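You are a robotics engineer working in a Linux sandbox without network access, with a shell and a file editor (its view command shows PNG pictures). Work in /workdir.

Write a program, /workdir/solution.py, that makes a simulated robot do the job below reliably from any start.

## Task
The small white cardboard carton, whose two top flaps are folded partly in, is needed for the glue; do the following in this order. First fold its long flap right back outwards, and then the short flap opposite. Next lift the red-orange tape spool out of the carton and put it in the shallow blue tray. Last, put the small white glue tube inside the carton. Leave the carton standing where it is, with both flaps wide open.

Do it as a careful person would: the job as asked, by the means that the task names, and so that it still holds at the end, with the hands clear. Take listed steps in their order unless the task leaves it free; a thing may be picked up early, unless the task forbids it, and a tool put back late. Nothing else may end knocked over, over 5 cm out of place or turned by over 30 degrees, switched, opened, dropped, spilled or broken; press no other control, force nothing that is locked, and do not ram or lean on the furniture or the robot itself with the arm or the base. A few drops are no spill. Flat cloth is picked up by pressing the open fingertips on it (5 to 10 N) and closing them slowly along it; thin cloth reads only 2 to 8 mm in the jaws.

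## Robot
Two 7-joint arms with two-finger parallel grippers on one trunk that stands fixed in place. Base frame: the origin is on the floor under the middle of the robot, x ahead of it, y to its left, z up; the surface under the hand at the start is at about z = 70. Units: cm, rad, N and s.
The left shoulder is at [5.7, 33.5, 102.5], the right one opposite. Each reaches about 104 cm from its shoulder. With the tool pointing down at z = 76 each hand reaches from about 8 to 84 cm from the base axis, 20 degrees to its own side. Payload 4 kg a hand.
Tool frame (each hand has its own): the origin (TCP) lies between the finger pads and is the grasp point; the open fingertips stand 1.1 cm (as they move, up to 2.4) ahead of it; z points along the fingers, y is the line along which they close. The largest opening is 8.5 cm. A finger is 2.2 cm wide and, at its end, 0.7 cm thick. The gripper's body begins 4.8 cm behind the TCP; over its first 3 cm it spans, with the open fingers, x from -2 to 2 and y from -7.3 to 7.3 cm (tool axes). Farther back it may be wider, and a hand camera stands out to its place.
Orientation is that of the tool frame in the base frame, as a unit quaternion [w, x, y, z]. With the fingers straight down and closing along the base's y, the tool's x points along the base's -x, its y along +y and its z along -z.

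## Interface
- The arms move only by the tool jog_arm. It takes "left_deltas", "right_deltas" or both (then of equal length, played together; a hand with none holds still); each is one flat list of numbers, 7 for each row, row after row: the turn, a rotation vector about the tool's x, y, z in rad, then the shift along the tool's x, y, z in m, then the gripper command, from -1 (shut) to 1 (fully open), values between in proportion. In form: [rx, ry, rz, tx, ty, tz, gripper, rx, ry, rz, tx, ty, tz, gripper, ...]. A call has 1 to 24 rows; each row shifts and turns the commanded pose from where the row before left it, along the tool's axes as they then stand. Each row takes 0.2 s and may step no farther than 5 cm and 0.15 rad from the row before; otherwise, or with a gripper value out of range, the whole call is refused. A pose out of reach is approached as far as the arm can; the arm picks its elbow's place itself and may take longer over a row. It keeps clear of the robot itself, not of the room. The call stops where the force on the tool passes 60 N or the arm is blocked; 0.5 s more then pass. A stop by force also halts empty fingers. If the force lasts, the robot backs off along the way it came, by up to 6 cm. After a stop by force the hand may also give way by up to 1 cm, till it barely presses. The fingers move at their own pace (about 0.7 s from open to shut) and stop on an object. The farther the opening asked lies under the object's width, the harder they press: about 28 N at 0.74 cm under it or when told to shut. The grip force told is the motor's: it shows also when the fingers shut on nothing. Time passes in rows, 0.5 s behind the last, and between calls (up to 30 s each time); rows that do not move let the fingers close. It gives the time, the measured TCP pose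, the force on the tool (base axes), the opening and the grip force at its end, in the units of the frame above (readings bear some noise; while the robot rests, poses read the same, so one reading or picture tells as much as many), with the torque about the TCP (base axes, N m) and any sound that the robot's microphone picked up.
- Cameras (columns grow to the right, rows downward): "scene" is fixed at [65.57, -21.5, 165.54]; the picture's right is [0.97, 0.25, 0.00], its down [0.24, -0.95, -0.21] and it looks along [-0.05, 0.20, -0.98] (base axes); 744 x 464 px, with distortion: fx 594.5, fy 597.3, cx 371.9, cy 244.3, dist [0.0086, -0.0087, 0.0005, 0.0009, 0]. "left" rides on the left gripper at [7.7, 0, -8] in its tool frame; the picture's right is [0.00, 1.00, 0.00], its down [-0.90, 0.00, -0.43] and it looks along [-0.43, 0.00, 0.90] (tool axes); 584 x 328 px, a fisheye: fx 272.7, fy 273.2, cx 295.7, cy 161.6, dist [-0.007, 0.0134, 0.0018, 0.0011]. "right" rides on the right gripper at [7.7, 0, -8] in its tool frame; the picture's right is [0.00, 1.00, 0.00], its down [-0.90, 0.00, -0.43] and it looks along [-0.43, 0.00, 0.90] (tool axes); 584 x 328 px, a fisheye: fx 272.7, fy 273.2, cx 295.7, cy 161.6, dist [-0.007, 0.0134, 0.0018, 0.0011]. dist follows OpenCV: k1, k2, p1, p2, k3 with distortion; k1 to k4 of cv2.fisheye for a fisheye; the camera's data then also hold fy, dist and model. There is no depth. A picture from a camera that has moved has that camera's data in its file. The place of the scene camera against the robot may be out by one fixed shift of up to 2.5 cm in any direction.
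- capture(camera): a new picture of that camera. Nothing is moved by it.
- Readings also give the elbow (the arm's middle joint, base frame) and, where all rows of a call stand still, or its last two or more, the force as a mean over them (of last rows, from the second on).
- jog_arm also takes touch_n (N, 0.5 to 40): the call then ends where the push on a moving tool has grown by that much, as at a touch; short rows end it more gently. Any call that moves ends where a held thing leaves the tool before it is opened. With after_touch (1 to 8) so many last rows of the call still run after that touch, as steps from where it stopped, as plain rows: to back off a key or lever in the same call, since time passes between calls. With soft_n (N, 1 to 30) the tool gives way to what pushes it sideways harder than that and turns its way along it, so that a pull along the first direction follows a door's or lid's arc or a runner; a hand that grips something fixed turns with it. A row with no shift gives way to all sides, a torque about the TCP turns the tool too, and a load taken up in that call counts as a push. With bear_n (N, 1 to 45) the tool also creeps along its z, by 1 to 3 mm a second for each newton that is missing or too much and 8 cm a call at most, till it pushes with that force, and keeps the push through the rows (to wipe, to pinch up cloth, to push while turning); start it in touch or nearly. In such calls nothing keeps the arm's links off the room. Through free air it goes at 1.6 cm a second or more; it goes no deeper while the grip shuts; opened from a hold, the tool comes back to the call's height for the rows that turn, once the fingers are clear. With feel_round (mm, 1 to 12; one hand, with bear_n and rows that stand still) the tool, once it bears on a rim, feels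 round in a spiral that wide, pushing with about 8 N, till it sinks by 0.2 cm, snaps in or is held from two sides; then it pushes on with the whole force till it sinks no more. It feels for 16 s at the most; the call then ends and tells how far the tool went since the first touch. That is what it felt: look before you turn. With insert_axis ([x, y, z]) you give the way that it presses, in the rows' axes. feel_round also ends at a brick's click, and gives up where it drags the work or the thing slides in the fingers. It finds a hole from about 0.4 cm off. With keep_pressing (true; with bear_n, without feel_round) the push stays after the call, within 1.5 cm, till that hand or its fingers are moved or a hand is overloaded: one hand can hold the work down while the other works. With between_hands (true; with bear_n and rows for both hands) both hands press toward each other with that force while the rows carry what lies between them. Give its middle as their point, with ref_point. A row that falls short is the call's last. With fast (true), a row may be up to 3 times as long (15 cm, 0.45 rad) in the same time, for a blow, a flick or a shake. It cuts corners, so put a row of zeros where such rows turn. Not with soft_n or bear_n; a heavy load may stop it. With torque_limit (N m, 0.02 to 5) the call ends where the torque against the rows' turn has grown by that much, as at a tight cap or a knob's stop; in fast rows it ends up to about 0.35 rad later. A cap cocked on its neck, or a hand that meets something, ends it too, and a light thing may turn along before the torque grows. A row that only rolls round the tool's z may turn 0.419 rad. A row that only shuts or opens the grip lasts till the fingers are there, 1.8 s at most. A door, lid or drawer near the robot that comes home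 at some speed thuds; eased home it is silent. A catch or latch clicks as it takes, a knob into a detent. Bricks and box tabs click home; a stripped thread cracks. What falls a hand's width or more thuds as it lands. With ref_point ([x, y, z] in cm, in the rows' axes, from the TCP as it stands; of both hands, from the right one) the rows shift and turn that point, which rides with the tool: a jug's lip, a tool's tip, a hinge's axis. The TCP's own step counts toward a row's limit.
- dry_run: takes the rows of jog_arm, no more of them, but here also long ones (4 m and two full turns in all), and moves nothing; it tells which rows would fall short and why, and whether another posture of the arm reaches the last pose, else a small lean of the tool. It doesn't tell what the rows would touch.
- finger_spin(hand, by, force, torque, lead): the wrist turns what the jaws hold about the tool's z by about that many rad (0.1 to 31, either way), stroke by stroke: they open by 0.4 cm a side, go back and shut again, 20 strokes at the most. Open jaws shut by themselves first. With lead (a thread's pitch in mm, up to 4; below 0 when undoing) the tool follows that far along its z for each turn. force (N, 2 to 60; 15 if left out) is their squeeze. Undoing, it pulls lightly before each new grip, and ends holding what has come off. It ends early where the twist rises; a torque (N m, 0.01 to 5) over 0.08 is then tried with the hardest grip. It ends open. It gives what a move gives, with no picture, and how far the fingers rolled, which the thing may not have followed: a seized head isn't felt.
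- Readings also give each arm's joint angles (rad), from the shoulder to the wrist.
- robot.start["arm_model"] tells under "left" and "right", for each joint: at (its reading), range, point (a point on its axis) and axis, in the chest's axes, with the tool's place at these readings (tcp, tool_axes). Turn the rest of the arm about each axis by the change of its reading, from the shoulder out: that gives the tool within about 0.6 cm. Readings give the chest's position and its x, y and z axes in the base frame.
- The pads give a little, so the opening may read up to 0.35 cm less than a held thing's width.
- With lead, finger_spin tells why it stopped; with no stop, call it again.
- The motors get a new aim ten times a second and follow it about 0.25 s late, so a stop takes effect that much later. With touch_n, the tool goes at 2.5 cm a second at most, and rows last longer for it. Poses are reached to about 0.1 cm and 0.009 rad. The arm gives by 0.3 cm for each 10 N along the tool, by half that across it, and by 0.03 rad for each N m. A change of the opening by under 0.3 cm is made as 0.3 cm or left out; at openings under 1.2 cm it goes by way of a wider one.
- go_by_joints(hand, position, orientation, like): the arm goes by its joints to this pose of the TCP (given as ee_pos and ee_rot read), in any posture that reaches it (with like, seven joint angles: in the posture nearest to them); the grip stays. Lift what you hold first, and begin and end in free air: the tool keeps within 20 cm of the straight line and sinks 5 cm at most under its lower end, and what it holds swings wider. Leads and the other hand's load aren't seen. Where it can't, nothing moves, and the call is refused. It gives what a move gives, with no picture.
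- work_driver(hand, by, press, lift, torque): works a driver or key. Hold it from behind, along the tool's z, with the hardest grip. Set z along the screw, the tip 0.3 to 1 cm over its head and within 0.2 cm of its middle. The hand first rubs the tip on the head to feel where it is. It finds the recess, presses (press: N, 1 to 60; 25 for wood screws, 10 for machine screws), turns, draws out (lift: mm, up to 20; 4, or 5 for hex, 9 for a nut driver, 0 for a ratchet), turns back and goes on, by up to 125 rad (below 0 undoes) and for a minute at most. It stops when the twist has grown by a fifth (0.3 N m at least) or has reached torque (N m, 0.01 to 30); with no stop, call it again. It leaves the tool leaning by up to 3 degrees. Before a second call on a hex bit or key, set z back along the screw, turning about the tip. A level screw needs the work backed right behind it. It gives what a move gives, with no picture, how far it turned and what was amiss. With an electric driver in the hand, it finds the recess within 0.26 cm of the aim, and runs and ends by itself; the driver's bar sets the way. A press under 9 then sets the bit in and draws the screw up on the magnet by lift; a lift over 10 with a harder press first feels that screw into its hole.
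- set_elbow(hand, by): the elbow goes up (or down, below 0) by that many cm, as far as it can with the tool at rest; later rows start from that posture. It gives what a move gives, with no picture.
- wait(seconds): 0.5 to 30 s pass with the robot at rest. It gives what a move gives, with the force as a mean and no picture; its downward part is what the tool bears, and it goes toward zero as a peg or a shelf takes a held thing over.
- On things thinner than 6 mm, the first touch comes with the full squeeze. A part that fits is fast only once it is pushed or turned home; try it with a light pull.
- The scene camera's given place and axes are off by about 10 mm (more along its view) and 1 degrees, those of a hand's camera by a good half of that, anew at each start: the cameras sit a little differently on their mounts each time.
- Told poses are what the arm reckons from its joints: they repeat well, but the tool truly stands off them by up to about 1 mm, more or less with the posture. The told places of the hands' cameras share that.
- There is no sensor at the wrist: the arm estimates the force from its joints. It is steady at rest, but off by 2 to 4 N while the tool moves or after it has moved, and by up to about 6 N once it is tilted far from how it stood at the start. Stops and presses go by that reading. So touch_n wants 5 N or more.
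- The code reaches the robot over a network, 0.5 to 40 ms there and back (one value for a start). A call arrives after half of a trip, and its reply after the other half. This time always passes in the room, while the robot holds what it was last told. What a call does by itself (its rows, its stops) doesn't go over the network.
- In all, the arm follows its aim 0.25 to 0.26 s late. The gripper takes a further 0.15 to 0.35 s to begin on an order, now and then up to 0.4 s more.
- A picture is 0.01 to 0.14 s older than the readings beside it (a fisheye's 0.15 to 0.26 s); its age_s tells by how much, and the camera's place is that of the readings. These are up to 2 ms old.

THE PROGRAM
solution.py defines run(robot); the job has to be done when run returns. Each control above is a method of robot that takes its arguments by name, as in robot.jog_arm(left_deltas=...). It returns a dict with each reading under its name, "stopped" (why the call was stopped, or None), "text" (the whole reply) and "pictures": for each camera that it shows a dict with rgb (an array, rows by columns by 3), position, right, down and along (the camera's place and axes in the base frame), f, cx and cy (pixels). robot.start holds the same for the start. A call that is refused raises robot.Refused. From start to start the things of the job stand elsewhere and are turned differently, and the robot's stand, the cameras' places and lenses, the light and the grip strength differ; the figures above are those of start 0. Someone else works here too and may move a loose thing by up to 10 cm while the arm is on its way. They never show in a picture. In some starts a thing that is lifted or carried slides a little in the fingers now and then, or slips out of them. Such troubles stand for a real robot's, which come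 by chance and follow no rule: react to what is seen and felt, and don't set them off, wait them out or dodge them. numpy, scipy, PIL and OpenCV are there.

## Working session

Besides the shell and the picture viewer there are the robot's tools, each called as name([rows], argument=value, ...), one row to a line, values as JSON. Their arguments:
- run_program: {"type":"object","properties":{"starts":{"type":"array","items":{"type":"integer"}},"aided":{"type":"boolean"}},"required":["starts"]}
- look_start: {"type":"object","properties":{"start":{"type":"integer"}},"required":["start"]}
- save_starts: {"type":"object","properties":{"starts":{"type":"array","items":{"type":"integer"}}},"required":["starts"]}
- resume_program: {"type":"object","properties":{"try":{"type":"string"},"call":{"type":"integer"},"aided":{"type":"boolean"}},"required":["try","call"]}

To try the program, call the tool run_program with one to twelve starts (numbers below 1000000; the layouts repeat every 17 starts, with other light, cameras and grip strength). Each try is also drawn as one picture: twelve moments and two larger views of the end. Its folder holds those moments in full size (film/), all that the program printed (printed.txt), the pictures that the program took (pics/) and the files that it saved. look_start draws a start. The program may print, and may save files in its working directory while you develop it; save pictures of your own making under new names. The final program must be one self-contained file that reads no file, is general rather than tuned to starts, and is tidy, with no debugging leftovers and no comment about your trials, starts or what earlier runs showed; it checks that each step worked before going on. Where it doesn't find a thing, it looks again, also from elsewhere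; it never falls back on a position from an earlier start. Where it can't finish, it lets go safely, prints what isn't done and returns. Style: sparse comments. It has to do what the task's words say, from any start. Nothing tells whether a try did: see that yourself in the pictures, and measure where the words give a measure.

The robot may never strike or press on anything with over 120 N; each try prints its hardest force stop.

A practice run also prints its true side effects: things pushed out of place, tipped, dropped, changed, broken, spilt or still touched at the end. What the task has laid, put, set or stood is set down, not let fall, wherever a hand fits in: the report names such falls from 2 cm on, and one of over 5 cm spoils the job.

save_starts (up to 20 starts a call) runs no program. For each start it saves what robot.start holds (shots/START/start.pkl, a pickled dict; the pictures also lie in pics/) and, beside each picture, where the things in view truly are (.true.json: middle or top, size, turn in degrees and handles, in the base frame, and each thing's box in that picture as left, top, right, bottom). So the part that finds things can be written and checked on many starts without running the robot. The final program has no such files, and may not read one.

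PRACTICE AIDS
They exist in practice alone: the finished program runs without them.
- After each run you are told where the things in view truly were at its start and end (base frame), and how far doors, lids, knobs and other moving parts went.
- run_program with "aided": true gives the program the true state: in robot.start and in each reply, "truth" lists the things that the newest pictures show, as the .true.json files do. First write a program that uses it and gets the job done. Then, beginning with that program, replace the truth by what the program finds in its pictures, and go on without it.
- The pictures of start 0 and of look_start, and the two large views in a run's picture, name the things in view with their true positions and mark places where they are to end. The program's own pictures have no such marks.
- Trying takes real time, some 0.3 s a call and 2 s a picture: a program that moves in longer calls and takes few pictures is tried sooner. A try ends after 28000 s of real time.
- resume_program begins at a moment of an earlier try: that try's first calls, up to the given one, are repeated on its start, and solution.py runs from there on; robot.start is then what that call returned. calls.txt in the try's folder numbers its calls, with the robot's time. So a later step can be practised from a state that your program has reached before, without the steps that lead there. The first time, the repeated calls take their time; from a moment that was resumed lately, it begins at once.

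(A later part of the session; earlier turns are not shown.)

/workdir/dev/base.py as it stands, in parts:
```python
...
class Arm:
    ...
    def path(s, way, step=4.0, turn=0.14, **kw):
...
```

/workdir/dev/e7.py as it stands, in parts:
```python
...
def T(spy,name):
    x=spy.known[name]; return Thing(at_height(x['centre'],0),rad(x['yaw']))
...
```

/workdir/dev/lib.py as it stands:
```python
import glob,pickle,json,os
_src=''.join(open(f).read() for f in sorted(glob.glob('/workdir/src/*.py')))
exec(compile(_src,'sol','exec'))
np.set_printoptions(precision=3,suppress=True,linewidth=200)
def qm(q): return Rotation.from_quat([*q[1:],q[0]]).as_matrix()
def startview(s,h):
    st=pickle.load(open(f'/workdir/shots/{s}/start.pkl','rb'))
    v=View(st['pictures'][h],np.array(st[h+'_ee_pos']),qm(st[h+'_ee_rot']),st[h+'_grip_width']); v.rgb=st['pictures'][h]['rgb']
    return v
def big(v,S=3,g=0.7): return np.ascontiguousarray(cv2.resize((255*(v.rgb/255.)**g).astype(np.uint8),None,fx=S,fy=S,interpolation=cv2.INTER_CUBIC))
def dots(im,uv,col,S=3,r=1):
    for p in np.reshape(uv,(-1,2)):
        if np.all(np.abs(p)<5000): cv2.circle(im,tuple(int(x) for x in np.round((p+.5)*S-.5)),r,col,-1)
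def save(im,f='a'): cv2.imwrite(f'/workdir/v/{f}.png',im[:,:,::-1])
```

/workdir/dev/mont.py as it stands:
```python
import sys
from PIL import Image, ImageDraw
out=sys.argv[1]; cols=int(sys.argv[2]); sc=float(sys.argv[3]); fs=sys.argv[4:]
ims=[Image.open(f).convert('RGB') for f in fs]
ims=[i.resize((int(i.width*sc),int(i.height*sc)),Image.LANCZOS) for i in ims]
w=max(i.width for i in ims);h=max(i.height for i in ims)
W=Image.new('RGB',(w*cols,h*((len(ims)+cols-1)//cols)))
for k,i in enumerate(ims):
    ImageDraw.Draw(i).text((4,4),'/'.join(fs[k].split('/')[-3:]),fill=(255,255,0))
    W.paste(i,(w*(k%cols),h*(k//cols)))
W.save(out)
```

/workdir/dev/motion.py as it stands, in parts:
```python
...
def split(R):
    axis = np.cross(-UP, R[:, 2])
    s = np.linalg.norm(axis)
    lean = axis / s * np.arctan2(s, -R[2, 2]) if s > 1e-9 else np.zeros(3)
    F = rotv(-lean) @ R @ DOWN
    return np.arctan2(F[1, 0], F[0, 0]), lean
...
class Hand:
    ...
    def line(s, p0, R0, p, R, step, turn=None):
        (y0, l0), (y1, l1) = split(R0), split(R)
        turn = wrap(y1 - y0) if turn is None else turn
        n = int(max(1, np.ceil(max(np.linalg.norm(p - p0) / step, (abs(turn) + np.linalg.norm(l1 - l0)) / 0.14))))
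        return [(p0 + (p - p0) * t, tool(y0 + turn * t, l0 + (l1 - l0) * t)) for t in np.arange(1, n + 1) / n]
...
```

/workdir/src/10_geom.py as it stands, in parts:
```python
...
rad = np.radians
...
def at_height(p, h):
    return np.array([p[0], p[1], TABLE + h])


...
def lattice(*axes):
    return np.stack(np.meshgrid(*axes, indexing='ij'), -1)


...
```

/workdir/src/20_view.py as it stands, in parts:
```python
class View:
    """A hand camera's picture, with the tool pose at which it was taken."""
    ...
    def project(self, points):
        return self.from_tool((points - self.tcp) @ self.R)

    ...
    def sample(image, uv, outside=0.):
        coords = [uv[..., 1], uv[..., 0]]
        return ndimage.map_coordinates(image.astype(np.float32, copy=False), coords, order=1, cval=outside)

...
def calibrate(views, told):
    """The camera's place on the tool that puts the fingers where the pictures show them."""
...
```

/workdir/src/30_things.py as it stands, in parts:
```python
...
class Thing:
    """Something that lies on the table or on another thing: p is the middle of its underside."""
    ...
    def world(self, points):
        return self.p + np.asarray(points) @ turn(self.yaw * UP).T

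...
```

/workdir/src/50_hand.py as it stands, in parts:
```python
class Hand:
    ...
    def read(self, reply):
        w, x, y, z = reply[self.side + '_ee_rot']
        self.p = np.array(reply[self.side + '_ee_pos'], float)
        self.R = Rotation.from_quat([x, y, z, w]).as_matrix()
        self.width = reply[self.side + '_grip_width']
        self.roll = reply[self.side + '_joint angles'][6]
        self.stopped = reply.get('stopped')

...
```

run_program(starts=[0,2,3,5,10,12,15,30], aided=true)

```text
start 0: the program ran to its end; ended at 133 s after 101 calls; force stops 0; side effects: none; picture: runs/011_start0/film.png
truly, at the start (base frame, cm): white box lid middle [73.0, -4.3, 76.8], turned to 125.0 degrees (shut 175.0, open 0.0); white box flap middle [73.0, -6.4, 75.9], turned to -125.0 degrees (shut -170.0, open 0.0); orange tape spool middle [73.0, -5.0, 71.4], turned -90.0 degrees; board tray top [71.9, -19.3, 70.2], turned 15.0 degrees; white glue tube middle [66.3, 31.3, 70.5], turned -103.0 degrees; white card box middle [73.0, -5.0, 72.1], turned 0.0 degrees; empty red can middle [81.6, 40.4, 76.8], turned -132.0 degrees; blue board tray middle [71.9, -19.3, 71.2], turned 15.0 degrees; white backlight panel middle [91.7, 27.6, 71.3], turned -128.0 degrees; small ivory phone shell middle [92.9, 25.1, 70.9], turned -95.0 degrees; white tablet back cover middle [93.1, 32.2, 70.7], turned -89.0 degrees; half-peeled display middle [94.2, 30.4, 71.2], turned -122.0 degrees
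truly, at the end (base frame, cm): white box lid middle [72.8, 0.5, 74.3], turned to 2.9 degrees (shut 175.0, open 0.0); white box flap middle [72.9, -9.7, 74.2], turned to -1.3 degrees (shut -170.0, open 0.0); orange tape spool middle [71.8, -19.3, 71.5], turned -90.0 degrees; board tray top [71.9, -19.3, 70.2], turned 15.0 degrees; white glue tube middle [73.0, -5.2, 70.6], turned -179.0 degrees; white card box middle [72.9, -5.2, 72.1], turned 1.0 degrees; blue board tray middle [71.9, -19.3, 71.2], turned 15.0 degrees; foil tape strip middle [103.5, -12.1, 95.2], turned -106.0 degrees; charging board middle [105.7, -10.2, 95.4], turned -106.0 degrees; stripped phone frame middle [104.0, -16.2, 95.3], turned -106.0 degrees; foil tape tail middle [105.4, -12.7, 95.2], turned to -0.2 degrees (shut 0.0, open 100.0); foil tape tail middle [107.0, -13.1, 95.2], turned to 0.2 degrees (shut 0.0, open 100.0); curved tweezers middle [108.4, -8.6, 95.1], turned -55.0 degrees; curved tweezers arm middle [108.1, -7.5, 95.6], turned to -0.0 degrees (shut 0.0, open 4.0); black phone back cover middle [95.9, 21.7, 70.2], turned -52.0 degrees; small ivory phone shell middle [92.9, 25.1, 70.9], turned -95.0 degrees
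truly, parts that move: white box lid turns from 175 (shut) to 0 (open) degrees: 125 at the start, 2.9 to 125 on the way, 2.9 at the end; white box flap turns from -170 (shut) to 0 (open) degrees: -125 at the start, -125 to -1.3 on the way, -1.3 at the end; pliers handle turns from 0 (shut) to 38 (open) degrees: 0 at the start, 0 to 0 on the way, 0 at the end; foil tape tail turns from 0 (shut) to 100 (open) degrees: -0.2 at the start, -0.2 to -0.2 on the way, -0.2 at the end; foil tape tail turns from 0 (shut) to 100 (open) degrees: -0.2 at the start, -0.2 to -0.2 on the way, -0.2 at the end; foil tape tail turns from 0 (shut) to 100 (open) degrees: 0.2 at the start, 0.2 to 0.2 on the way, 0.2 at the end; curved tweezers arm turns from 0 (shut) to 4 (open) degrees: -0 at the start, -0 to -0 on the way, -0 at the end

start 2: the program crashed; ended at 94 s after 70 calls; force stops 0; side effects: none; picture: runs/011_start2/film.png
truly, at the start (base frame, cm): white box lid middle [73.0, -4.3, 76.8], turned to 125.0 degrees (shut 175.0, open 0.0); white box flap middle [73.0, -6.4, 75.9], turned to -125.0 degrees (shut -170.0, open 0.0); orange tape spool middle [73.0, -5.0, 71.4], turned -90.0 degrees; board tray top [73.2, -33.8, 70.2], turned 113.0 degrees; white glue tube middle [57.3, 21.2, 70.5], turned -19.0 degrees; white card box middle [73.0, -5.0, 72.1], turned 0.0 degrees; blue board tray middle [73.2, -33.8, 71.2], turned 113.0 degrees; empty red can middle [81.6, 40.4, 76.8], turned -132.0 degrees
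truly, at the end (base frame, cm): white box lid middle [73.0, 0.6, 74.4], turned to 3.9 degrees (shut 175.0, open 0.0); white box flap middle [73.0, -9.5, 74.3], turned to -4.1 degrees (shut -170.0, open 0.0); orange tape spool middle [73.2, -33.8, 71.5], turned -90.0 degrees; board tray top [73.2, -33.8, 70.2], turned 113.0 degrees; white glue tube middle [57.3, 21.2, 70.5], turned -19.0 degrees; white card box middle [73.0, -5.0, 72.1], turned 0.0 degrees; empty red can middle [81.6, 40.4, 76.8], turned -132.0 degrees; grey scrap tray middle [56.3, -70.2, 71.2], turned -90.0 degrees; blue board tray middle [73.2, -33.8, 71.2], turned 113.0 degrees; steel alcohol dish middle [68.2, -65.2, 71.6], turned -90.0 degrees
truly, parts that move: white box lid turns from 175 (shut) to 0 (open) degrees: 125 at the start, 3.9 to 125 on the way, 3.9 at the end; white box flap turns from -170 (shut) to 0 (open) degrees: -125 at the start, -125 to -4.1 on the way, -4.1 at the end; pliers handle turns from 0 (shut) to 38 (open) degrees: 0 at the start, 0 to 0 on the way, 0 at the end; foil tape tail turns from 0 (shut) to 100 (open) degrees: -0.2 at the start, -0.2 to -0.2 on the way, -0.2 at the end; foil tape tail turns from 0 (shut) to 100 (open) degrees: -0.2 at the start, -0.2 to -0.2 on the way, -0.2 at the end; foil tape tail turns from 0 (shut) to 100 (open) degrees: 0.2 at the start, 0.2 to 0.2 on the way, 0.2 at the end; curved tweezers arm turns from 0 (shut) to 4 (open) degrees: -0 at the start, -0 to -0 on the way, -0 at the end
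solution.py:488: RuntimeWarning: invalid value encountered in sqrt
  s=np.sqrt(1-R[2,2]**2)
Traceback (most recent call last):
  File "solution.py", line 490, in run
    A.grip(2.5); A.go(p+2*UP,R); A.settle(p+2*UP,R); ok=A.go(p,R,step=.4,touch_n=6); robot.tag='tube_at'; A.look(); show('white glue tube','white card box','white box lid')
                 ~~~~^^^^^^^^^^
  File "solution.py", line 300, in go
    return self.follow([(p, self.R if R is None else R)], step, **options)
           ~~~~~~~~~~~^^^^^^^^^^^^^^^^^^^^^^^^^^^^^^^^^^^^^^^^^^^^^^^^^^^^
  File "solution.py", line 286, in follow
    n = int(max(np.linalg.norm(q - p) / step, np.linalg.norm(spin) / 0.14)) + 1
        ~~~^^^^^^^^^^^^^^^^^^^^^^^^^^^^^^^^^^^^^^^^^^^^^^^^^^^^^^^^^^^^^^^^
ValueError: cannot convert float NaN to integer

start 3: the program ran to its end; ended at 147 s after 106 calls; force stops 0; side effects: white box was pushed out of place; white box is still touched; picture: runs/011_start3/film.png
truly, at the start (base frame, cm): white box lid middle [73.0, 0.7, 76.8], turned to 125.0 degrees (shut 175.0, open 0.0); white box flap middle [73.0, -1.4, 75.9], turned to -125.0 degrees (shut -170.0, open 0.0); orange tape spool middle [73.0, 0.0, 71.4], turned -90.0 degrees; board tray top [70.4, -19.2, 70.2], turned -171.0 degrees; white glue tube middle [73.1, 27.2, 70.5], turned 59.0 degrees; white card box middle [73.0, 0.0, 72.1], turned 0.0 degrees; blue board tray middle [70.4, -19.2, 71.2], turned -171.0 degrees
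truly, at the end (base frame, cm): white box lid middle [77.6, 0.5, 86.9], turned to 3.4 degrees (shut 175.0, open 0.0); white box flap middle [67.5, 0.4, 86.1], turned to -5.0 degrees (shut -170.0, open 0.0); orange tape spool middle [70.3, -19.0, 71.5], turned -167.0 degrees; board tray top [70.4, -19.2, 70.2], turned -171.0 degrees; white glue tube middle [72.4, 0.5, 82.8], turned -90.0 degrees; white card box middle [72.2, 0.5, 84.2], turned -89.0 degrees; blue board tray middle [70.4, -19.2, 71.2], turned -171.0 degrees; black phone back cover middle [95.9, 26.7, 70.2], turned -52.0 degrees; grey scrap tray middle [56.3, -65.2, 71.2], turned -90.0 degrees; small ivory phone shell middle [92.9, 30.1, 70.9], turned -95.0 degrees; pliers handle middle [108.9, 5.9, 96.3], turned to 0.0 degrees (shut 0.0, open 38.0); white backlight panel middle [91.7, 32.6, 71.3], turned -128.0 degrees; brass stud middle [107.1, 18.2, 95.4], turned 53.0 degrees; shield scrap middle [109.4, 14.1, 95.1], turned -90.0 degrees; long-nose pliers middle [112.2, 6.3, 96.4], turned -41.0 degrees; steel alcohol dish middle [68.2, -60.2, 71.6], turned -90.0 degrees
truly, parts that move: white box lid turns from 175 (shut) to 0 (open) degrees: 125 at the start, 3.4 to 125 on the way, 3.4 at the end; white box flap turns from -170 (shut) to 0 (open) degrees: -125 at the start, -125 to -5 on the way, -5 at the end; pliers handle turns from 0 (shut) to 38 (open) degrees: 0 at the start, 0 to 0 on the way, 0 at the end

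start 5: the program ran to its end; ended at 136 s after 106 calls; force stops 0; side effects: none; picture: runs/011_start5/film.png
truly, at the start (base frame, cm): white box lid middle [73.0, 5.7, 76.8], turned to 125.0 degrees (shut 175.0, open 0.0); white box flap middle [73.0, 3.6, 75.9], turned to -125.0 degrees (shut -170.0, open 0.0); orange tape spool middle [73.0, 5.0, 71.4], turned -90.0 degrees; board tray top [74.2, -18.8, 70.2], turned 60.0 degrees; white glue tube middle [60.6, 45.9, 70.5], turned -52.0 degrees; white card box middle [73.0, 5.0, 72.1], turned 0.0 degrees; blue board tray middle [74.2, -18.8, 71.2], turned 60.0 degrees; empty red can middle [81.6, 50.4, 76.8], turned -132.0 degrees; white backlight panel middle [91.7, 37.6, 71.3], turned -128.0 degrees
truly, at the end (base frame, cm): white box lid middle [72.9, 10.5, 74.2], turned to 1.5 degrees (shut 175.0, open 0.0); white box flap middle [73.0, 0.3, 74.1], turned to 0.0 degrees (shut -170.0, open 0.0); orange tape spool middle [74.0, -18.8, 71.5], turned -168.0 degrees; board tray top [74.2, -18.8, 70.2], turned 61.0 degrees; white glue tube middle [60.3, 43.9, 70.4], turned -60.0 degrees; white card box middle [73.0, 4.9, 72.1], turned 0.0 degrees; blue board tray middle [74.2, -18.8, 71.2], turned 61.0 degrees; foil tape strip middle [103.5, -2.1, 95.2], turned -106.0 degrees; charging board middle [105.7, -0.2, 95.4], turned -106.0 degrees; stripped phone frame middle [104.0, -6.2, 95.3], turned -106.0 degrees; foil tape tail middle [105.4, -2.6, 95.2], turned to -0.2 degrees (shut 0.0, open 100.0); grey scrap tray middle [56.3, -60.2, 71.2], turned -90.0 degrees; foil tape tail middle [107.0, -3.1, 95.2], turned to 0.2 degrees (shut 0.0, open 100.0); curved tweezers middle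 [108.4, 1.4, 95.1], turned -55.0 degrees; curved tweezers arm middle [108.1, 2.5, 95.6], turned to -0.0 degrees (shut 0.0, open 4.0); far board catch middle [108.8, -1.0, 95.3], slid to -0.0 (shut 0.0, open 0.1)
truly, parts that move: white box lid turns from 175 (shut) to 0 (open) degrees: 125 at the start, 1.5 to 125 on the way, 1.5 at the end; white box flap turns from -170 (shut) to 0 (open) degrees: -125 at the start, -125 to 0 on the way, 0 at the end; pliers handle turns from 0 (shut) to 38 (open) degrees: 0 at the start, 0 to 0 on the way, 0 at the end; foil tape tail turns from 0 (shut) to 100 (open) degrees: -0.2 at the start, -0.2 to -0.2 on the way, -0.2 at the end; foil tape tail turns from 0 (shut) to 100 (open) degrees: -0.2 at the start, -0.2 to -0.2 on the way, -0.2 at the end; foil tape tail turns from 0 (shut) to 100 (open) degrees: 0.2 at the start, 0.2 to 0.2 on the way, 0.2 at the end; curved tweezers arm turns from 0 (shut) to 4 (open) degrees: -0 at the start, -0 to -0 on the way, -0 at the end; far board catch slides from 0 (shut) to 1 (open) mm: -0 at the start, -0 to -0 on the way, -0 at the end

start 10: the program ran to its end; ended at 144 s after 108 calls; force stops 0; side effects: white box was pushed out of place; white box is still touched; picture: runs/011_start10/film.png
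truly, at the start (base frame, cm): white box lid middle [73.0, 0.7, 76.8], turned to 125.0 degrees (shut 175.0, open 0.0); white box flap middle [73.0, -1.4, 75.9], turned to -125.0 degrees (shut -170.0, open 0.0); orange tape spool middle [73.0, 0.0, 71.4], turned -90.0 degrees; board tray top [65.7, -31.3, 70.2], turned 131.0 degrees; white glue tube middle [62.6, 6.4, 70.5], turned -134.0 degrees; white card box middle [73.0, 0.0, 72.1], turned 0.0 degrees; blue board tray middle [65.7, -31.3, 71.2], turned 131.0 degrees; steel alcohol dish middle [68.2, -60.2, 71.6], turned -90.0 degrees; narrow charger lead tip middle [84.3, -44.3, 70.3], turned 179.0 degrees; grey scrap tray middle [56.3, -65.2, 71.2], turned -90.0 degrees; wide charger lead tip middle [90.9, -41.8, 70.3], turned 135.0 degrees
truly, at the end (base frame, cm): white box lid middle [77.7, 0.5, 86.9], turned to 2.9 degrees (shut 175.0, open 0.0); white box flap middle [67.6, 0.4, 86.0], turned to -3.9 degrees (shut -170.0, open 0.0); orange tape spool middle [65.6, -31.3, 71.5], turned -178.0 degrees; board tray top [65.7, -31.3, 70.2], turned 131.0 degrees; white glue tube middle [72.4, 0.5, 82.8], turned 90.0 degrees; white card box middle [72.2, 0.5, 84.2], turned -90.0 degrees; blue board tray middle [65.7, -31.3, 71.2], turned 131.0 degrees; grey scrap tray middle [56.3, -65.2, 71.2], turned -90.0 degrees; steel alcohol dish middle [68.2, -60.2, 71.6], turned -90.0 degrees; gold phone back cover middle [105.9, -21.8, 96.1], turned -147.0 degrees; white tablet back cover middle [93.1, 37.2, 70.7], turned -89.0 degrees
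truly, parts that move: white box lid turns from 175 (shut) to 0 (open) degrees: 125 at the start, 2.9 to 125 on the way, 2.9 at the end; white box flap turns from -170 (shut) to 0 (open) degrees: -125 at the start, -125 to -3.9 on the way, -3.9 at the end; pliers handle turns from 0 (shut) to 38 (open) degrees: 0 at the start, 0 to 0 on the way, 0 at the end

start 12: the program ran to its end; ended at 128 s after 100 calls; force stops 0; side effects: none; picture: runs/011_start12/film.png
truly, at the start (base frame, cm): white box lid middle [73.0, -4.3, 76.8], turned to 125.0 degrees (shut 175.0, open 0.0); white box flap middle [73.0, -6.4, 75.9], turned to -125.0 degrees (shut -170.0, open 0.0); orange tape spool middle [73.0, -5.0, 71.4], turned -90.0 degrees; board tray top [61.7, -48.3, 70.2], turned -71.0 degrees; white glue tube middle [67.4, 7.0, 70.5], turned 15.0 degrees; white card box middle [73.0, -5.0, 72.1], turned 0.0 degrees; blue board tray middle [61.7, -48.3, 71.2], turned -71.0 degrees; empty red can middle [81.6, 40.4, 76.8], turned -132.0 degrees
truly, at the end (base frame, cm): white box lid middle [72.9, 0.7, 74.3], turned to 2.1 degrees (shut 175.0, open 0.0); white box flap middle [73.0, -9.5, 74.3], turned to -4.2 degrees (shut -170.0, open 0.0); orange tape spool middle [61.8, -48.4, 71.5], turned -90.0 degrees; board tray top [61.7, -48.3, 70.2], turned -71.0 degrees; white glue tube middle [73.2, -5.0, 70.6], turned 0.0 degrees; white card box middle [72.9, -5.0, 72.1], turned 0.0 degrees; blue board tray middle [61.7, -48.3, 71.2], turned -71.0 degrees; stripped phone frame middle [104.0, -16.2, 95.3], turned -106.0 degrees; black phone back cover middle [95.9, 21.7, 70.2], turned -52.0 degrees; small ivory phone shell middle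 [92.9, 25.1, 70.9], turned -95.0 degrees; white backlight panel middle [91.7, 27.6, 71.3], turned -128.0 degrees; grey scrap tray middle [56.3, -70.2, 71.2], turned -90.0 degrees; gold phone back cover middle [105.9, -26.8, 96.1], turned -147.0 degrees; half-peeled display middle [94.2, 30.4, 71.2], turned -122.0 degrees; steel alcohol dish middle [68.2, -65.2, 71.6], turned -90.0 degrees; white tablet back cover middle [93.1, 32.2, 70.7], turned -89.0 degrees
truly, parts that move: white box lid turns from 175 (shut) to 0 (open) degrees: 125 at the start, 2.1 to 125 on the way, 2.1 at the end; white box flap turns from -170 (shut) to 0 (open) degrees: -125 at the start, -125 to -4.2 on the way, -4.2 at the end; pliers handle turns from 0 (shut) to 38 (open) degrees: 0 at the start, 0 to 0 on the way, 0 at the end

start 15: the program ran to its end; ended at 129 s after 100 calls; force stops 0; side effects: white box was pushed out of place; white box is still touched; picture: runs/011_start15/film.png
truly, at the start (base frame, cm): white box lid middle [73.0, -4.3, 76.8], turned to 125.0 degrees (shut 175.0, open 0.0); white box flap middle [73.0, -6.4, 75.9], turned to -125.0 degrees (shut -170.0, open 0.0); orange tape spool middle [73.0, -5.0, 71.4], turned -90.0 degrees; board tray top [59.7, -35.9, 70.2], turned -176.0 degrees; white glue tube middle [58.8, 15.5, 70.5], turned 176.0 degrees; white card box middle [73.0, -5.0, 72.1], turned 0.0 degrees; blue board tray middle [59.7, -35.9, 71.2], turned -176.0 degrees; empty red can middle [81.6, 40.4, 76.8], turned -132.0 degrees; white backlight panel middle [91.7, 27.6, 71.3], turned -128.0 degrees; small ivory phone shell middle [92.9, 25.1, 70.9], turned -95.0 degrees; steel alcohol dish middle [68.2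, -65.2, 71.6], turned -90.0 degrees; narrow charger lead tip middle [84.3, -49.3, 70.3], turned 179.0 degrees; white tablet back cover middle [93.1, 32.2, 70.7], turned -89.0 degrees; half-peeled display middle [94.2, 30.4, 71.2], turned -122.0 degrees
truly, at the end (base frame, cm): white box lid middle [77.1, -4.7, 86.9], turned to -0.0 degrees (shut 175.0, open 0.0); white box flap middle [67.0, -4.7, 85.7], turned to -0.9 degrees (shut -170.0, open 0.0); orange tape spool middle [61.5, -27.0, 71.3], turned -90.0 degrees; board tray top [59.7, -36.1, 70.2], turned -176.0 degrees; white glue tube middle [71.9, -4.5, 82.8], turned 90.0 degrees; white card box middle [71.8, -4.5, 84.2], turned -89.0 degrees; blue board tray middle [59.7, -36.1, 71.2], turned -176.0 degrees; black phone back cover middle [95.9, 21.7, 70.2], turned -52.0 degrees; small ivory phone shell middle [92.9, 25.1, 70.9], turned -95.0 degrees; white backlight panel middle [91.7, 27.6, 71.3], turned -128.0 degrees; grey scrap tray middle [56.3, -70.2, 71.2], turned -90.0 degrees; half-peeled display middle [94.2, 30.4, 71.2], turned -122.0 degrees; steel alcohol dish middle [68.2, -65.2, 71.6], turned -90.0 degrees; white tablet back cover middle [93.1, 32.2, 70.7], turned -89.0 degrees
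truly, parts that move: white box lid turns from 175 (shut) to 0 (open) degrees: 125 at the start, -0 to 125 on the way, -0 at the end; white box flap turns from -170 (shut) to 0 (open) degrees: -125 at the start, -125 to -0.9 on the way, -0.9 at the end; pliers handle turns from 0 (shut) to 38 (open) degrees: 0 at the start, 0 to 0 on the way, 0 at the end

start 30: the program ran to its end; ended at 130 s after 104 calls; force stops 0; side effects: none; picture: runs/011_start30/film.png
truly, at the start (base frame, cm): white box lid middle [78.0, 5.7, 76.8], turned to 125.0 degrees (shut 175.0, open 0.0); white box flap middle [78.0, 3.6, 75.9], turned to -125.0 degrees (shut -170.0, open 0.0); orange tape spool middle [78.0, 5.0, 71.4], turned -90.0 degrees; board tray top [77.5, -15.7, 70.2], turned 97.0 degrees; white glue tube middle [69.5, 22.2, 70.5], turned -62.0 degrees; white card box middle [78.0, 5.0, 72.1], turned 0.0 degrees; blue board tray middle [77.5, -15.7, 71.2], turned 97.0 degrees
truly, at the end (base frame, cm): white box lid middle [78.0, 10.7, 74.2], turned to 1.7 degrees (shut 175.0, open 0.0); white box flap middle [78.1, 0.5, 74.2], turned to -1.6 degrees (shut -170.0, open 0.0); orange tape spool middle [77.0, -12.3, 71.5], turned -34.0 degrees; board tray top [77.5, -15.7, 70.2], turned 97.0 degrees; white glue tube middle [78.4, 4.9, 70.6], turned -2.0 degrees; white card box middle [78.0, 5.1, 72.1], turned 1.0 degrees; blue board tray middle [77.5, -15.7, 71.2], turned 97.0 degrees; grey scrap tray middle [61.3, -60.2, 71.2], turned -90.0 degrees; small ivory phone shell middle [97.9, 35.1, 70.9], turned -95.0 degrees; white backlight panel middle [96.7, 37.6, 71.3], turned -128.0 degrees; steel alcohol dish middle [73.2,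 -55.2, 71.6], turned -90.0 degrees; half-peeled display middle [99.2, 40.4, 71.2], turned -122.0 degrees; white tablet back cover middle [98.1, 42.2, 70.7], turned -89.0 degrees
truly, parts that move: white box lid turns from 175 (shut) to 0 (open) degrees: 125 at the start, 1.7 to 125 on the way, 1.7 at the end; white box flap turns from -170 (shut) to 0 (open) degrees: -125 at the start, -125 to -1.6 on the way, -1.6 at the end
```

```bash
cd /workdir; for s in 3 5 15; do echo == $s; sed -n '/^lean/,$p' runs/011_start$s/dev.txt | cut -c1-110; done; for s in 0 10 12 30; do echo == $s; grep -E '^(w|down|lean|True \[|False)' runs/011_start$s/dev.txt | tr '\n' ';'; echo; done
```

```text
== 3
lean 6.000000000000084
      53.6 white card box None [73.0, 0.0, 72.1] 0 0.0
      53.6 orange tape spool None [73.0, 0.0, 71.4] 0 -90.0
w 4.55 True [ 0.02  0.04 -0.01]
True [-0.01  0.09 -0.01]
w 4.24 27.7
True 4.24
      69.0 white card box None [73.1, 0.0, 72.1] 0 0.0
      69.0 orange tape spool None [72.9, -0.1, 76.0] 0 -90.0
4.24
      71.5 orange tape spool None [66.3, 0.0, 76.1] 0 -90.0
True 4.24
      75.5 orange tape spool None [70.2, -19.1, 75.8] 0 -168.0
      75.5 blue board tray None [70.4, -19.2, 71.2] 0 -171.0
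True 4.24
      77.2 orange tape spool None [70.3, -19.0, 75.8] 0 -168.0
      77.2 blue board tray None [70.4, -19.2, 71.2] 0 -171.0
   STOP stopped in row 8 (right hand): the force on the tool changed by as much as was asked; the commanded po
down False [0.04 0.05 0.16]
      84.6 orange tape spool None [70.3, -19.0, 71.5] 0 -167.0
      92.5 white glue tube None [73.1, 27.2, 70.5] 5 59.0
      97.1 white glue tube None [73.1, 27.2, 70.5] 5 59.0
      99.8 white glue tube None [73.1, 27.2, 70.5] 5 59.0
      105.5 white glue tube None [73.1, 27.2, 70.5] 5 59.0
      105.5 white card box None [73.1, 0.0, 72.1] 0 0.0
      105.5 white box lid 4.1 [73.0, 5.6, 74.4] None None
w 1.2 18.5
True 1.2 [73.08 27.14 74.87]
      109.8 white glue tube None [73.0, 27.0, 75.2] 5 59.0
lean 3.5000000000001426
1.2 [65.53  0.13 75.15]
      114.5 white glue tube None [65.4, 0.1, 75.5] 9 0.0
      114.5 white card box None [73.1, 0.0, 72.1] 0 0.0
1.2 [73.07 -0.03 75.14]
      117.0 white glue tube None [73.0, -0.1, 75.5] 9 0.0
      117.0 white card box None [73.1, 0.0, 72.1] 0 0.0
   STOP stopped in row 17 (left hand): the force on the tool changed by as much as was asked; the commanded po
down False [ 0.03  0.07 -0.2 ]
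      125.1 white glue tube None [73.2, 0.1, 70.6] 5 0.0
      125.1 white card box None [73.1, 0.0, 72.1] 0 0.0
      137.4 white glue tube None [72.5, 0.2, 80.8] 8 0.0
      137.4 white card box None [72.4, 0.2, 82.2] 3 0.0
      137.4 white box lid 3.6 [72.3, 5.9, 84.2] None None
      137.4 white box flap -5.2 [72.4, -4.2, 84.6] None None
== 5
lean 14.500000000000005
      53.3 white card box None [73.0, 5.0, 72.1] 0 0.0
      53.3 orange tape spool None [73.0, 5.0, 71.4] 0 -90.0
w 4.56 True [-0.05  0.04  0.  ]
True [0.07 0.   0.02]
w 4.25 20.9
True 4.25
      69.1 white card box None [73.0, 4.9, 72.1] 0 0.0
      69.1 orange tape spool None [72.9, 4.9, 76.1] 1 -90.0
4.25
      71.5 orange tape spool None [66.3, 5.0, 76.2] 1 -90.0
True 4.25
      75.7 orange tape spool None [74.1, -18.8, 75.7] 5 -168.0
      75.7 blue board tray None [74.2, -18.8, 71.2] 0 60.0
True 4.25
      77.5 orange tape spool None [74.1, -18.7, 75.7] 5 -168.0
      77.5 blue board tray None [74.2, -18.8, 71.2] 0 60.0
   STOP stopped in row 6 (right hand): the force on the tool changed by as much as was asked; the commanded po
down False [ 0.   -0.02  0.46]
      85.5 orange tape spool None [74.0, -18.8, 71.5] 0 -168.0
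      93.3 white glue tube None [60.6, 45.9, 70.5] 5 -52.0
      98.1 white glue tube None [60.6, 45.9, 70.5] 5 -52.0
      100.7 white glue tube None [60.6, 45.9, 70.5] 5 -52.0
      107.1 white glue tube None [60.6, 45.9, 70.5] 5 -52.0
      107.1 white card box None [73.0, 4.9, 72.1] 0 0.0
      107.1 white box lid 1.5 [72.9, 10.5, 74.2] None None
w 1.21 15.5
True 1.21 [60.63 45.87 74.86]
      111.5 white glue tube None [60.6, 45.8, 75.2] 5 -53.0
lean 0.0
   STOP stopped in row 3 (left hand): the held thing left the tool; the commanded pose is now the measured one
0.65 [61.39 39.17 74.88]
      113.8 white glue tube None [60.3, 43.9, 70.4] 165 -60.0
      113.8 white card box None [73.0, 4.9, 72.1] 0 0.0
0.65 [73.    4.91 74.96]
      118.5 white glue tube None [60.3, 43.9, 70.4] 165 -60.0
      118.5 white card box None [73.0, 4.9, 72.1] 0 0.0
down False [-12.36  36.67   4.48]
      123.2 white glue tube None [60.3, 43.9, 70.4] 165 -60.0
      123.2 white card box None [73.0, 4.9, 72.1] 0 0.0
      129.2 white glue tube None [60.3, 43.9, 70.4] 165 -60.0
      129.2 white card box None [73.0, 4.9, 72.1] 0 0.0
      129.2 white box lid 1.5 [72.9, 10.5, 74.2] None None
      129.2 white box flap 0.0 [73.0, 0.3, 74.1] None None
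== 15
lean 0.0
      50.5 white card box None [73.0, -5.0, 72.1] 0 0.0
      50.5 orange tape spool None [73.0, -5.0, 71.4] 0 -90.0
w 4.56 True [ 0.   -0.08 -0.03]
True [-0.01 -0.03  0.07]
w 4.25 19.2
True 4.25
      62.3 white card box None [72.9, -5.0, 72.1] 0 0.0
      62.3 orange tape spool None [72.9, -5.1, 76.1] 0 -90.0
4.25
      64.6 orange tape spool None [66.1, -5.1, 76.1] 0 -90.0
   STOP stopped in row 11 (right hand): the held thing left the tool; the commanded pose is now the measured o
False 3.6
      68.2 orange tape spool None [61.5, -27.0, 71.3] 0 -90.0
      68.2 blue board tray None [59.7, -36.1, 71.2] 0 -176.0
True 3.6
      70.5 orange tape spool None [61.5, -27.0, 71.3] 0 -90.0
      70.5 blue board tray None [59.7, -36.1, 71.2] 0 -176.0
down True [-0.01  0.   -0.37]
      78.2 orange tape spool None [61.5, -27.0, 71.3] 0 -90.0
      85.2 white glue tube None [58.8, 15.5, 70.5] 5 176.0
      87.6 white glue tube None [58.8, 15.5, 70.5] 5 176.0
      90.2 white glue tube None [58.8, 15.5, 70.5] 5 176.0
      97.9 white glue tube None [58.8, 15.5, 70.5] 5 176.0
      97.9 white card box None [72.9, -5.0, 72.1] 0 0.0
      97.9 white box lid 0.3 [73.0, 0.6, 74.2] None None
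w 1.21 15.8
True 1.21 [58.86 15.5  74.87]
      101.6 white glue tube None [58.9, 15.5, 75.1] 5 176.0
lean 8.000000000000021
1.21 [65.21 -5.   75.27]
      105.0 white glue tube None [65.2, -5.0, 75.6] 4 180.0
      105.0 white card box None [72.9, -5.0, 72.1] 0 0.0
1.21 [72.85 -5.02 75.35]
      107.6 white glue tube None [72.9, -5.0, 75.6] 4 180.0
      107.6 white card box None [72.9, -5.0, 72.1] 0 0.0
down True [ 0.02  0.   -0.32]
      112.6 white glue tube None [72.9, -5.0, 70.7] 3 180.0
      112.6 white card box None [72.9, -5.0, 72.1] 0 0.0
      118.2 white glue tube None [72.2, -4.5, 80.6] 7 178.0
      118.2 white card box None [72.1, -4.4, 82.0] 4 -1.0
      118.2 white box lid -0.0 [72.2, 1.4, 83.7] None None
      118.2 white box flap -1.1 [72.1, -8.7, 84.4] None None
== 0
lean 0.0;w 4.55 True [-0.01 -0.06 -0.04];True [ 0.03  0.06 -0.  ];w 4.28 21.6;down False [0.04 0.06 0.55];w 1.2 17.6;lean 8.000000000000021;down True [ 0.   -0.   -0.36];
== 10
lean 6.000000000000084;w 4.6 True [0.04 0.01 0.07];True [0.06 0.07 0.01];w 4.24 18.6;down False [ 0.05  0.02 -0.06];w 1.2 14.5;lean 3.5000000000001426;down True [ 0.05  0.04 -0.19];
== 12
lean 0.0;w 4.56 True [-0.02  0.05 -0.01];True [-0.06 -0.03  0.02];w 4.26 31.4;down False [ 0.08 -0.02  0.02];w 1.18 20.2;lean 8.000000000000021;down True [ 0.07 -0.03 -0.08];
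== 30
lean 25.999999999999996;w 4.6 True [ 0.    0.04 -0.06];True [ 0.   -0.08  0.16];w 4.25 19.3;down True [ 0.05 -0.06  0.06];w 1.13 13.6;lean 8.000000000000021;down False [ 0.22 -0.26  0.25];
```

```bash
cd /workdir; tail -n 22 runs/011_start3/calls.txt | cut -c1-160; tail -n 16 runs/011_start15/calls.txt | cut -c1-160; python3 dev/mont.py v/a.png 3 1.0 $(ls runs/011_start3/pics/*.png | tail -n 4|head -n 3) $(ls runs/011_start15/pics/*.png | tail -n 4|head -n 3) $(ls runs/011_start10/pics/*.png | tail -n 4|head -n 3); cat runs/011_start3/printed.txt | head
```

```text
85 113.5 s jog_arm
86 114.5 s wait
87 114.5 s capture
88 116.0 s jog_arm
89 117.0 s wait
90 117.0 s capture
91 118.5 s jog_arm
92 119.2 s jog_arm
93 119.9 s jog_arm
94 124.1 s jog_arm
95 125.1 s wait
96 125.1 s capture
97 126.2 s jog_arm
98 129.1 s jog_arm
99 136.4 s jog_arm
100 137.4 s wait
101 137.4 s capture
102 139.3 s jog_arm
103 143.4 s jog_arm
104 145.8 s jog_arm
105 146.8 s wait
106 146.8 s capture
85 106.6 s jog_arm
86 107.6 s wait
87 107.7 s capture
88 111.6 s jog_arm
89 112.6 s wait
90 112.6 s capture
91 113.8 s jog_arm
92 115.9 s jog_arm
93 117.2 s jog_arm
94 118.2 s wait
95 118.2 s capture
96 120.3 s jog_arm
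97 124.9 s jog_arm
98 128.2 s jog_arm
99 129.2 s wait
100 129.2 s capture
```

View /workdir/v/a.png

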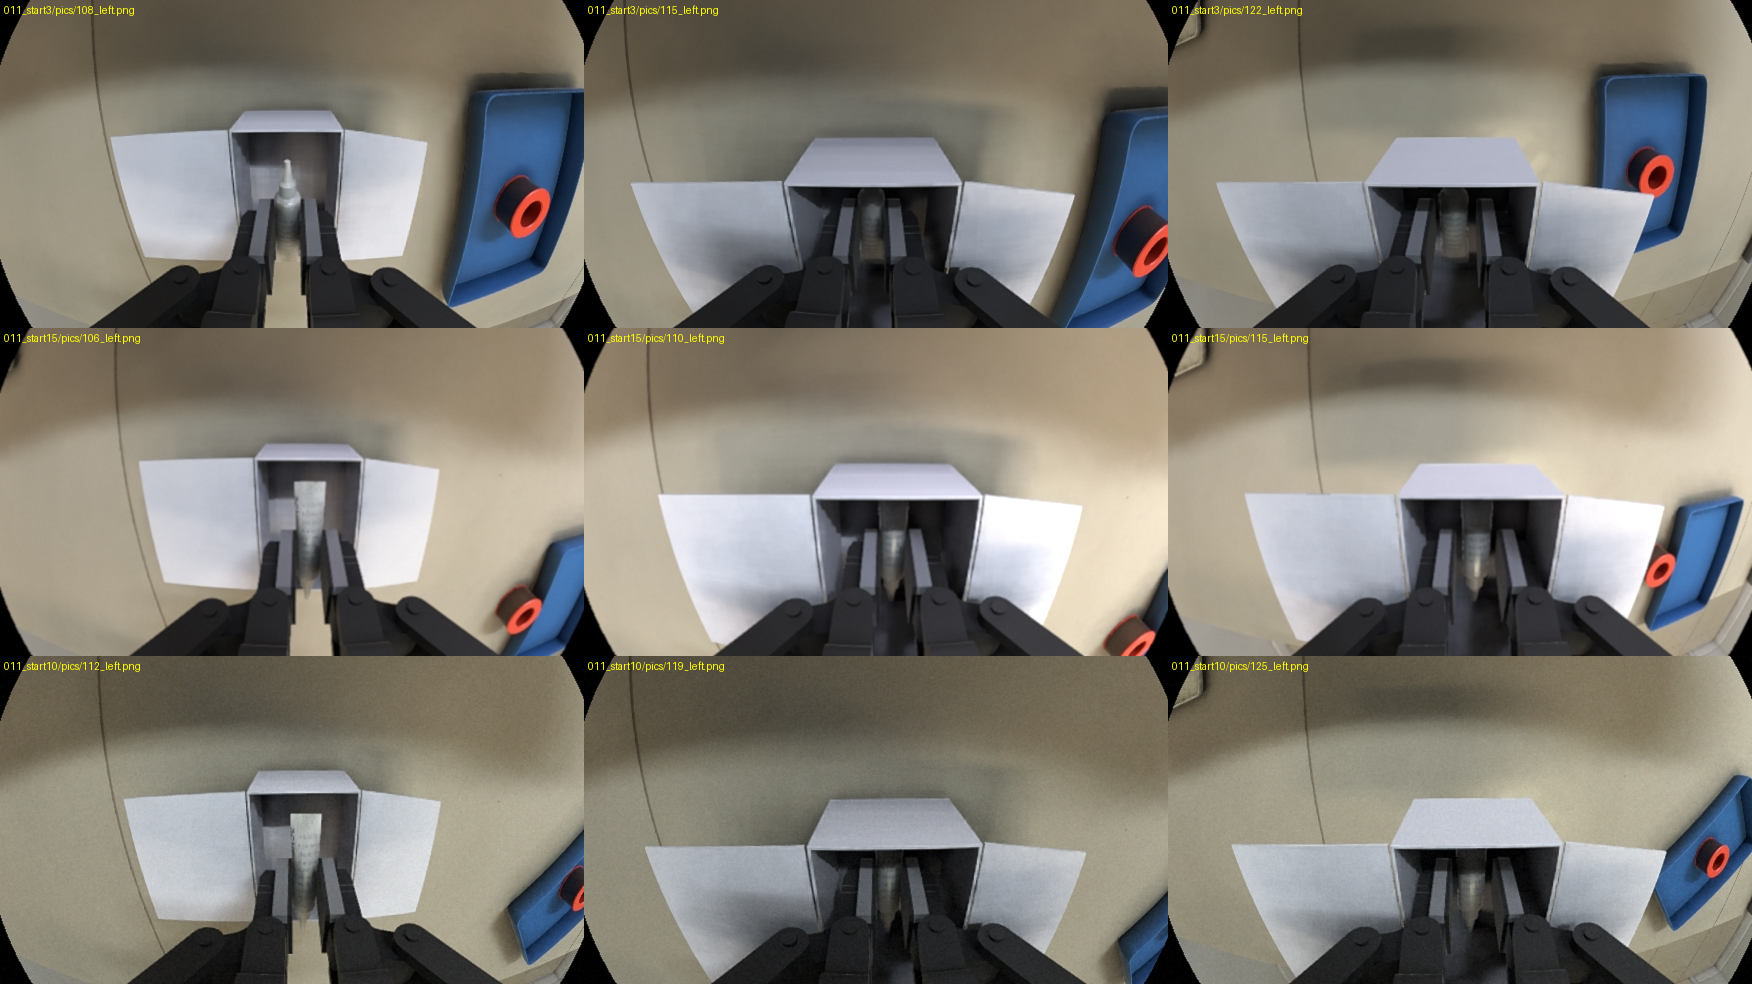

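```bash
cd /workdir; cat >> dev/lib.py <<'E'
def tru(e,name):
    t=e['truth']
    if isinstance(t,dict): t=t.get('things',t)
    for x in t or []:
        if x['name']==name: return x
def load(run,cal=True):
    log=pickle.load(open(f'/workdir/runs/{run}/log.pkl','rb')); out=[]
    cf=f'/workdir/runs/{run}/mounts.pkl'
    cache=pickle.load(open(cf,'rb')) if os.path.exists(cf) and cal!='redo' else None
    fv={'left':[],'right':[]}; mount={}; told={}; ms=[]
    for k,e in enumerate(log):
        s=e['side']; r=e['reply']
        v=View(e['pic'],np.array(r[s+'_ee_pos']),qm(r[s+'_ee_rot']),min(8.5,r[s+'_grip_width']))
        v.rgb=e['pic']['rgb']; v.e=e; v.tag=e['tag']; v.side=s; v.run=run; v.k=k; v.told=v.mount
        if cache: v.mount=cache[k]
        elif cal:
            told.setdefault(s,v.mount)
            if v.opening>8.35 and len(fv[s])<5:
                fv[s].append(v); mount[s]=calibrate(fv[s],told[s])
            v.mount=mount[s]
        ms.append(v.mount); out.append(v)
    if cal and not cache: pickle.dump(ms,open(cf,'wb'))
    return out
RUNS=sorted(p.split('/')[-2] for p in glob.glob('/workdir/runs/*/log.pkl'))
E
cat > dev/t6.py <<'E'
exec(open('/workdir/dev/lib.py').read())
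rows=[]
for run,ks in (('011_start10',(0,1,3)),('011_start30',(0,1,3)),('011_start5',(0,12,14)),('011_start15',(0,5,14))):
    vs=load(run)
    for k in ks:
        v=vs[k]
        b=np.clip(v.blue*400+80,0,255).astype(np.uint8)
        rows.append(np.hstack([v.rgb[::,::],np.dstack([b]*3)]))
im=np.vstack([np.hstack(rows[i:i+2]) for i in range(0,12,2)])
save(cv2.resize(im,None,fx=.7,fy=.7,interpolation=cv2.INTER_AREA))
E
time python3 dev/t6.py
```

```text
real	0m21.783s
user	0m20.459s
sys	0m0.910s
```

View /workdir/v/a.png

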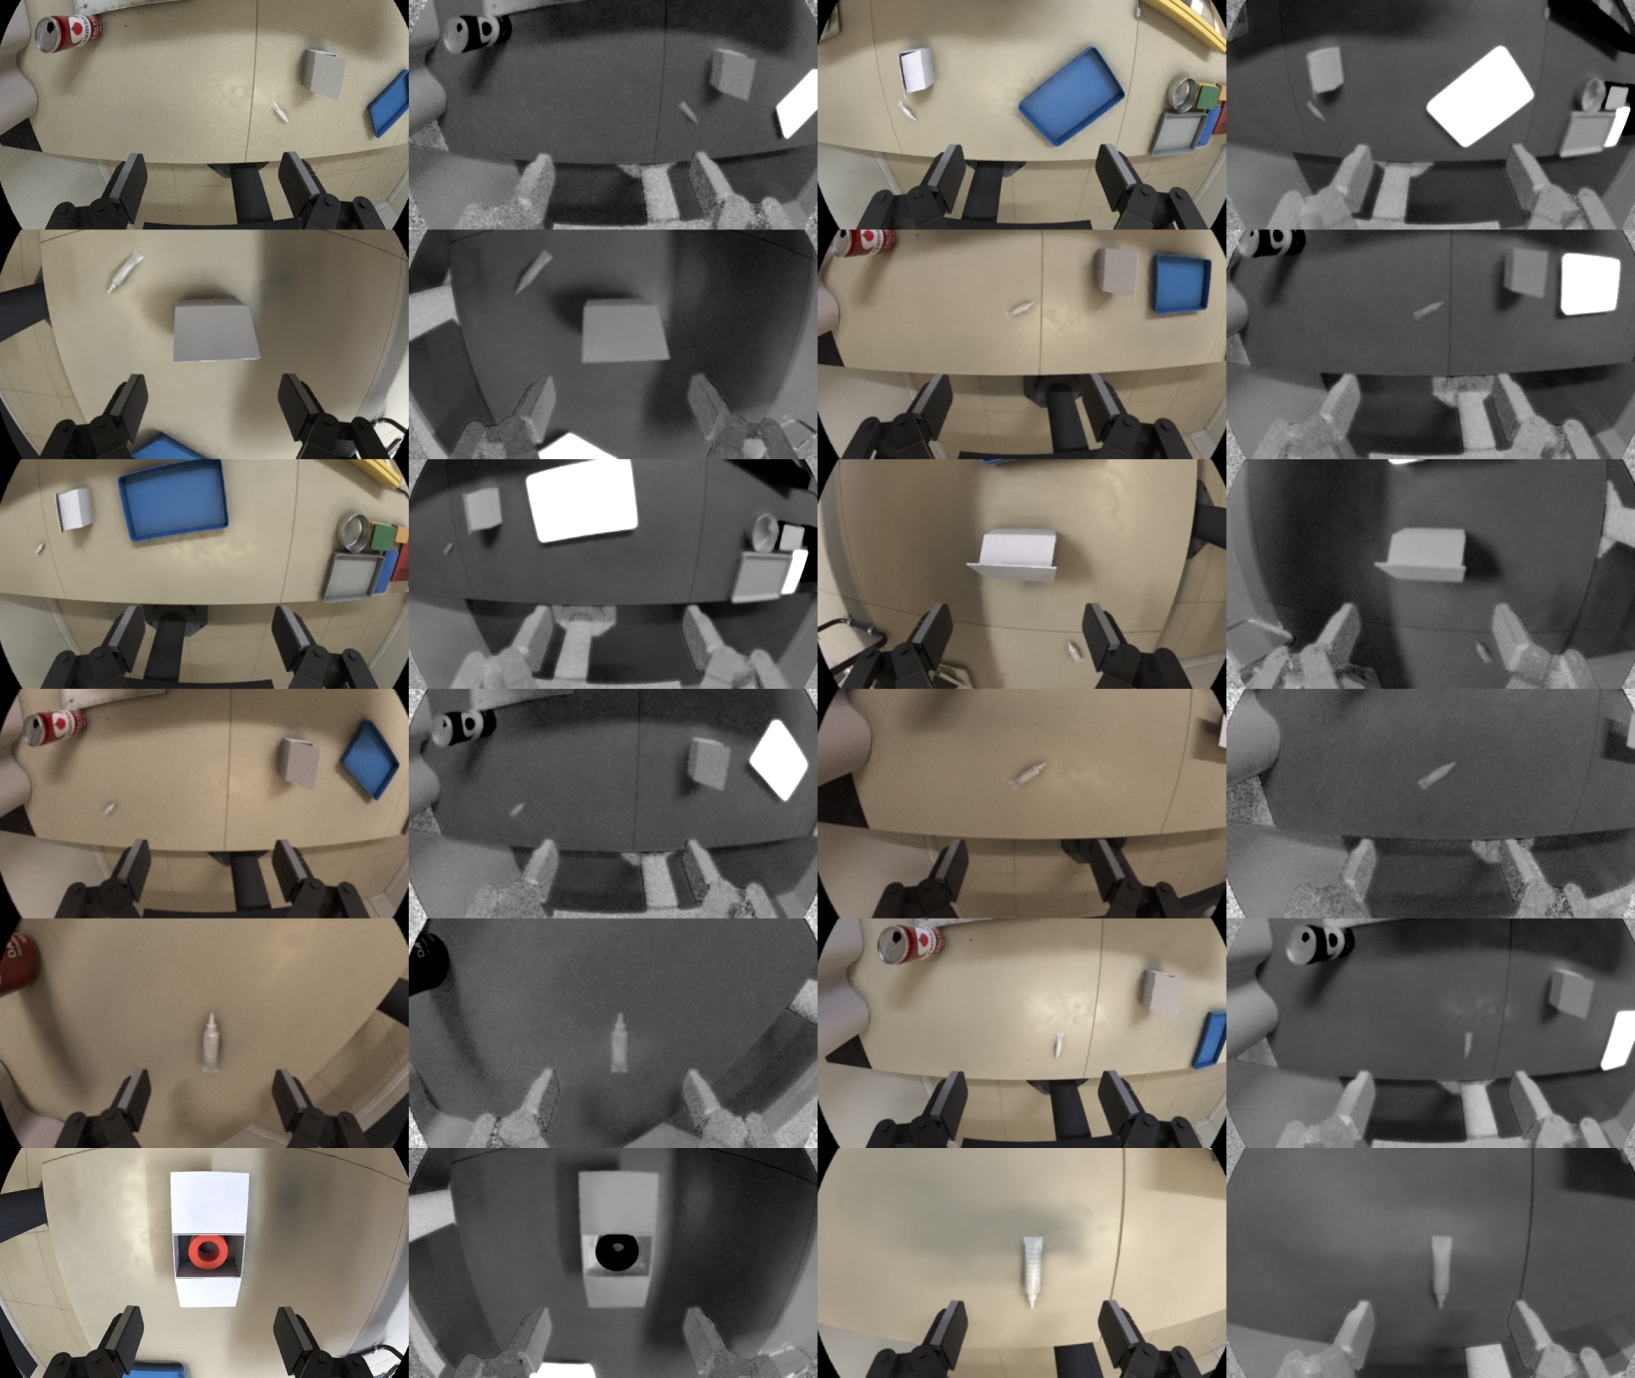

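```bash
cd /workdir; cat > dev/t7.py <<'E'
exec(open('/workdir/dev/lib.py').read())
rows=[]
for run in ('011_start10','011_start30','011_start5','011_start15','011_start0','011_start3'):
    vs=load(run); row=[]
    for v in vs:
        if v.tag in('tube6','tube_at','tube10'):
            t=tru(v.e,'white glue tube'); T=Thing(at_height(t['centre'],0.5),rad(t['yaw']))
            g=lattice(np.arange(-1.6,1.6,.02),np.arange(-4.5,4.5,.02),[0])[:,:,0][...,[1,0,2]]
            uv=v.project(T.world(g))
            im=np.dstack([v.sample(v.rgb[...,c],uv) for c in range(3)]); im=np.clip((im-im.mean())*2+128,0,255).astype(np.uint8).copy()
            for x in range(-3,4): cv2.line(im,(225+50*x,0),(225+50*x,25),(255,0,0))
            for y in (-.5,0,.5): cv2.line(im,(0,int(80+50*y)),(25,int(80+50*y)),(255,0,0))
            row.append(im)
    rows.append(np.hstack(row[:3]))
save(np.vstack(rows))
E
time python3 dev/t7.py
```

```text
real	0m14.216s
user	0m13.134s
sys	0m0.527s
```

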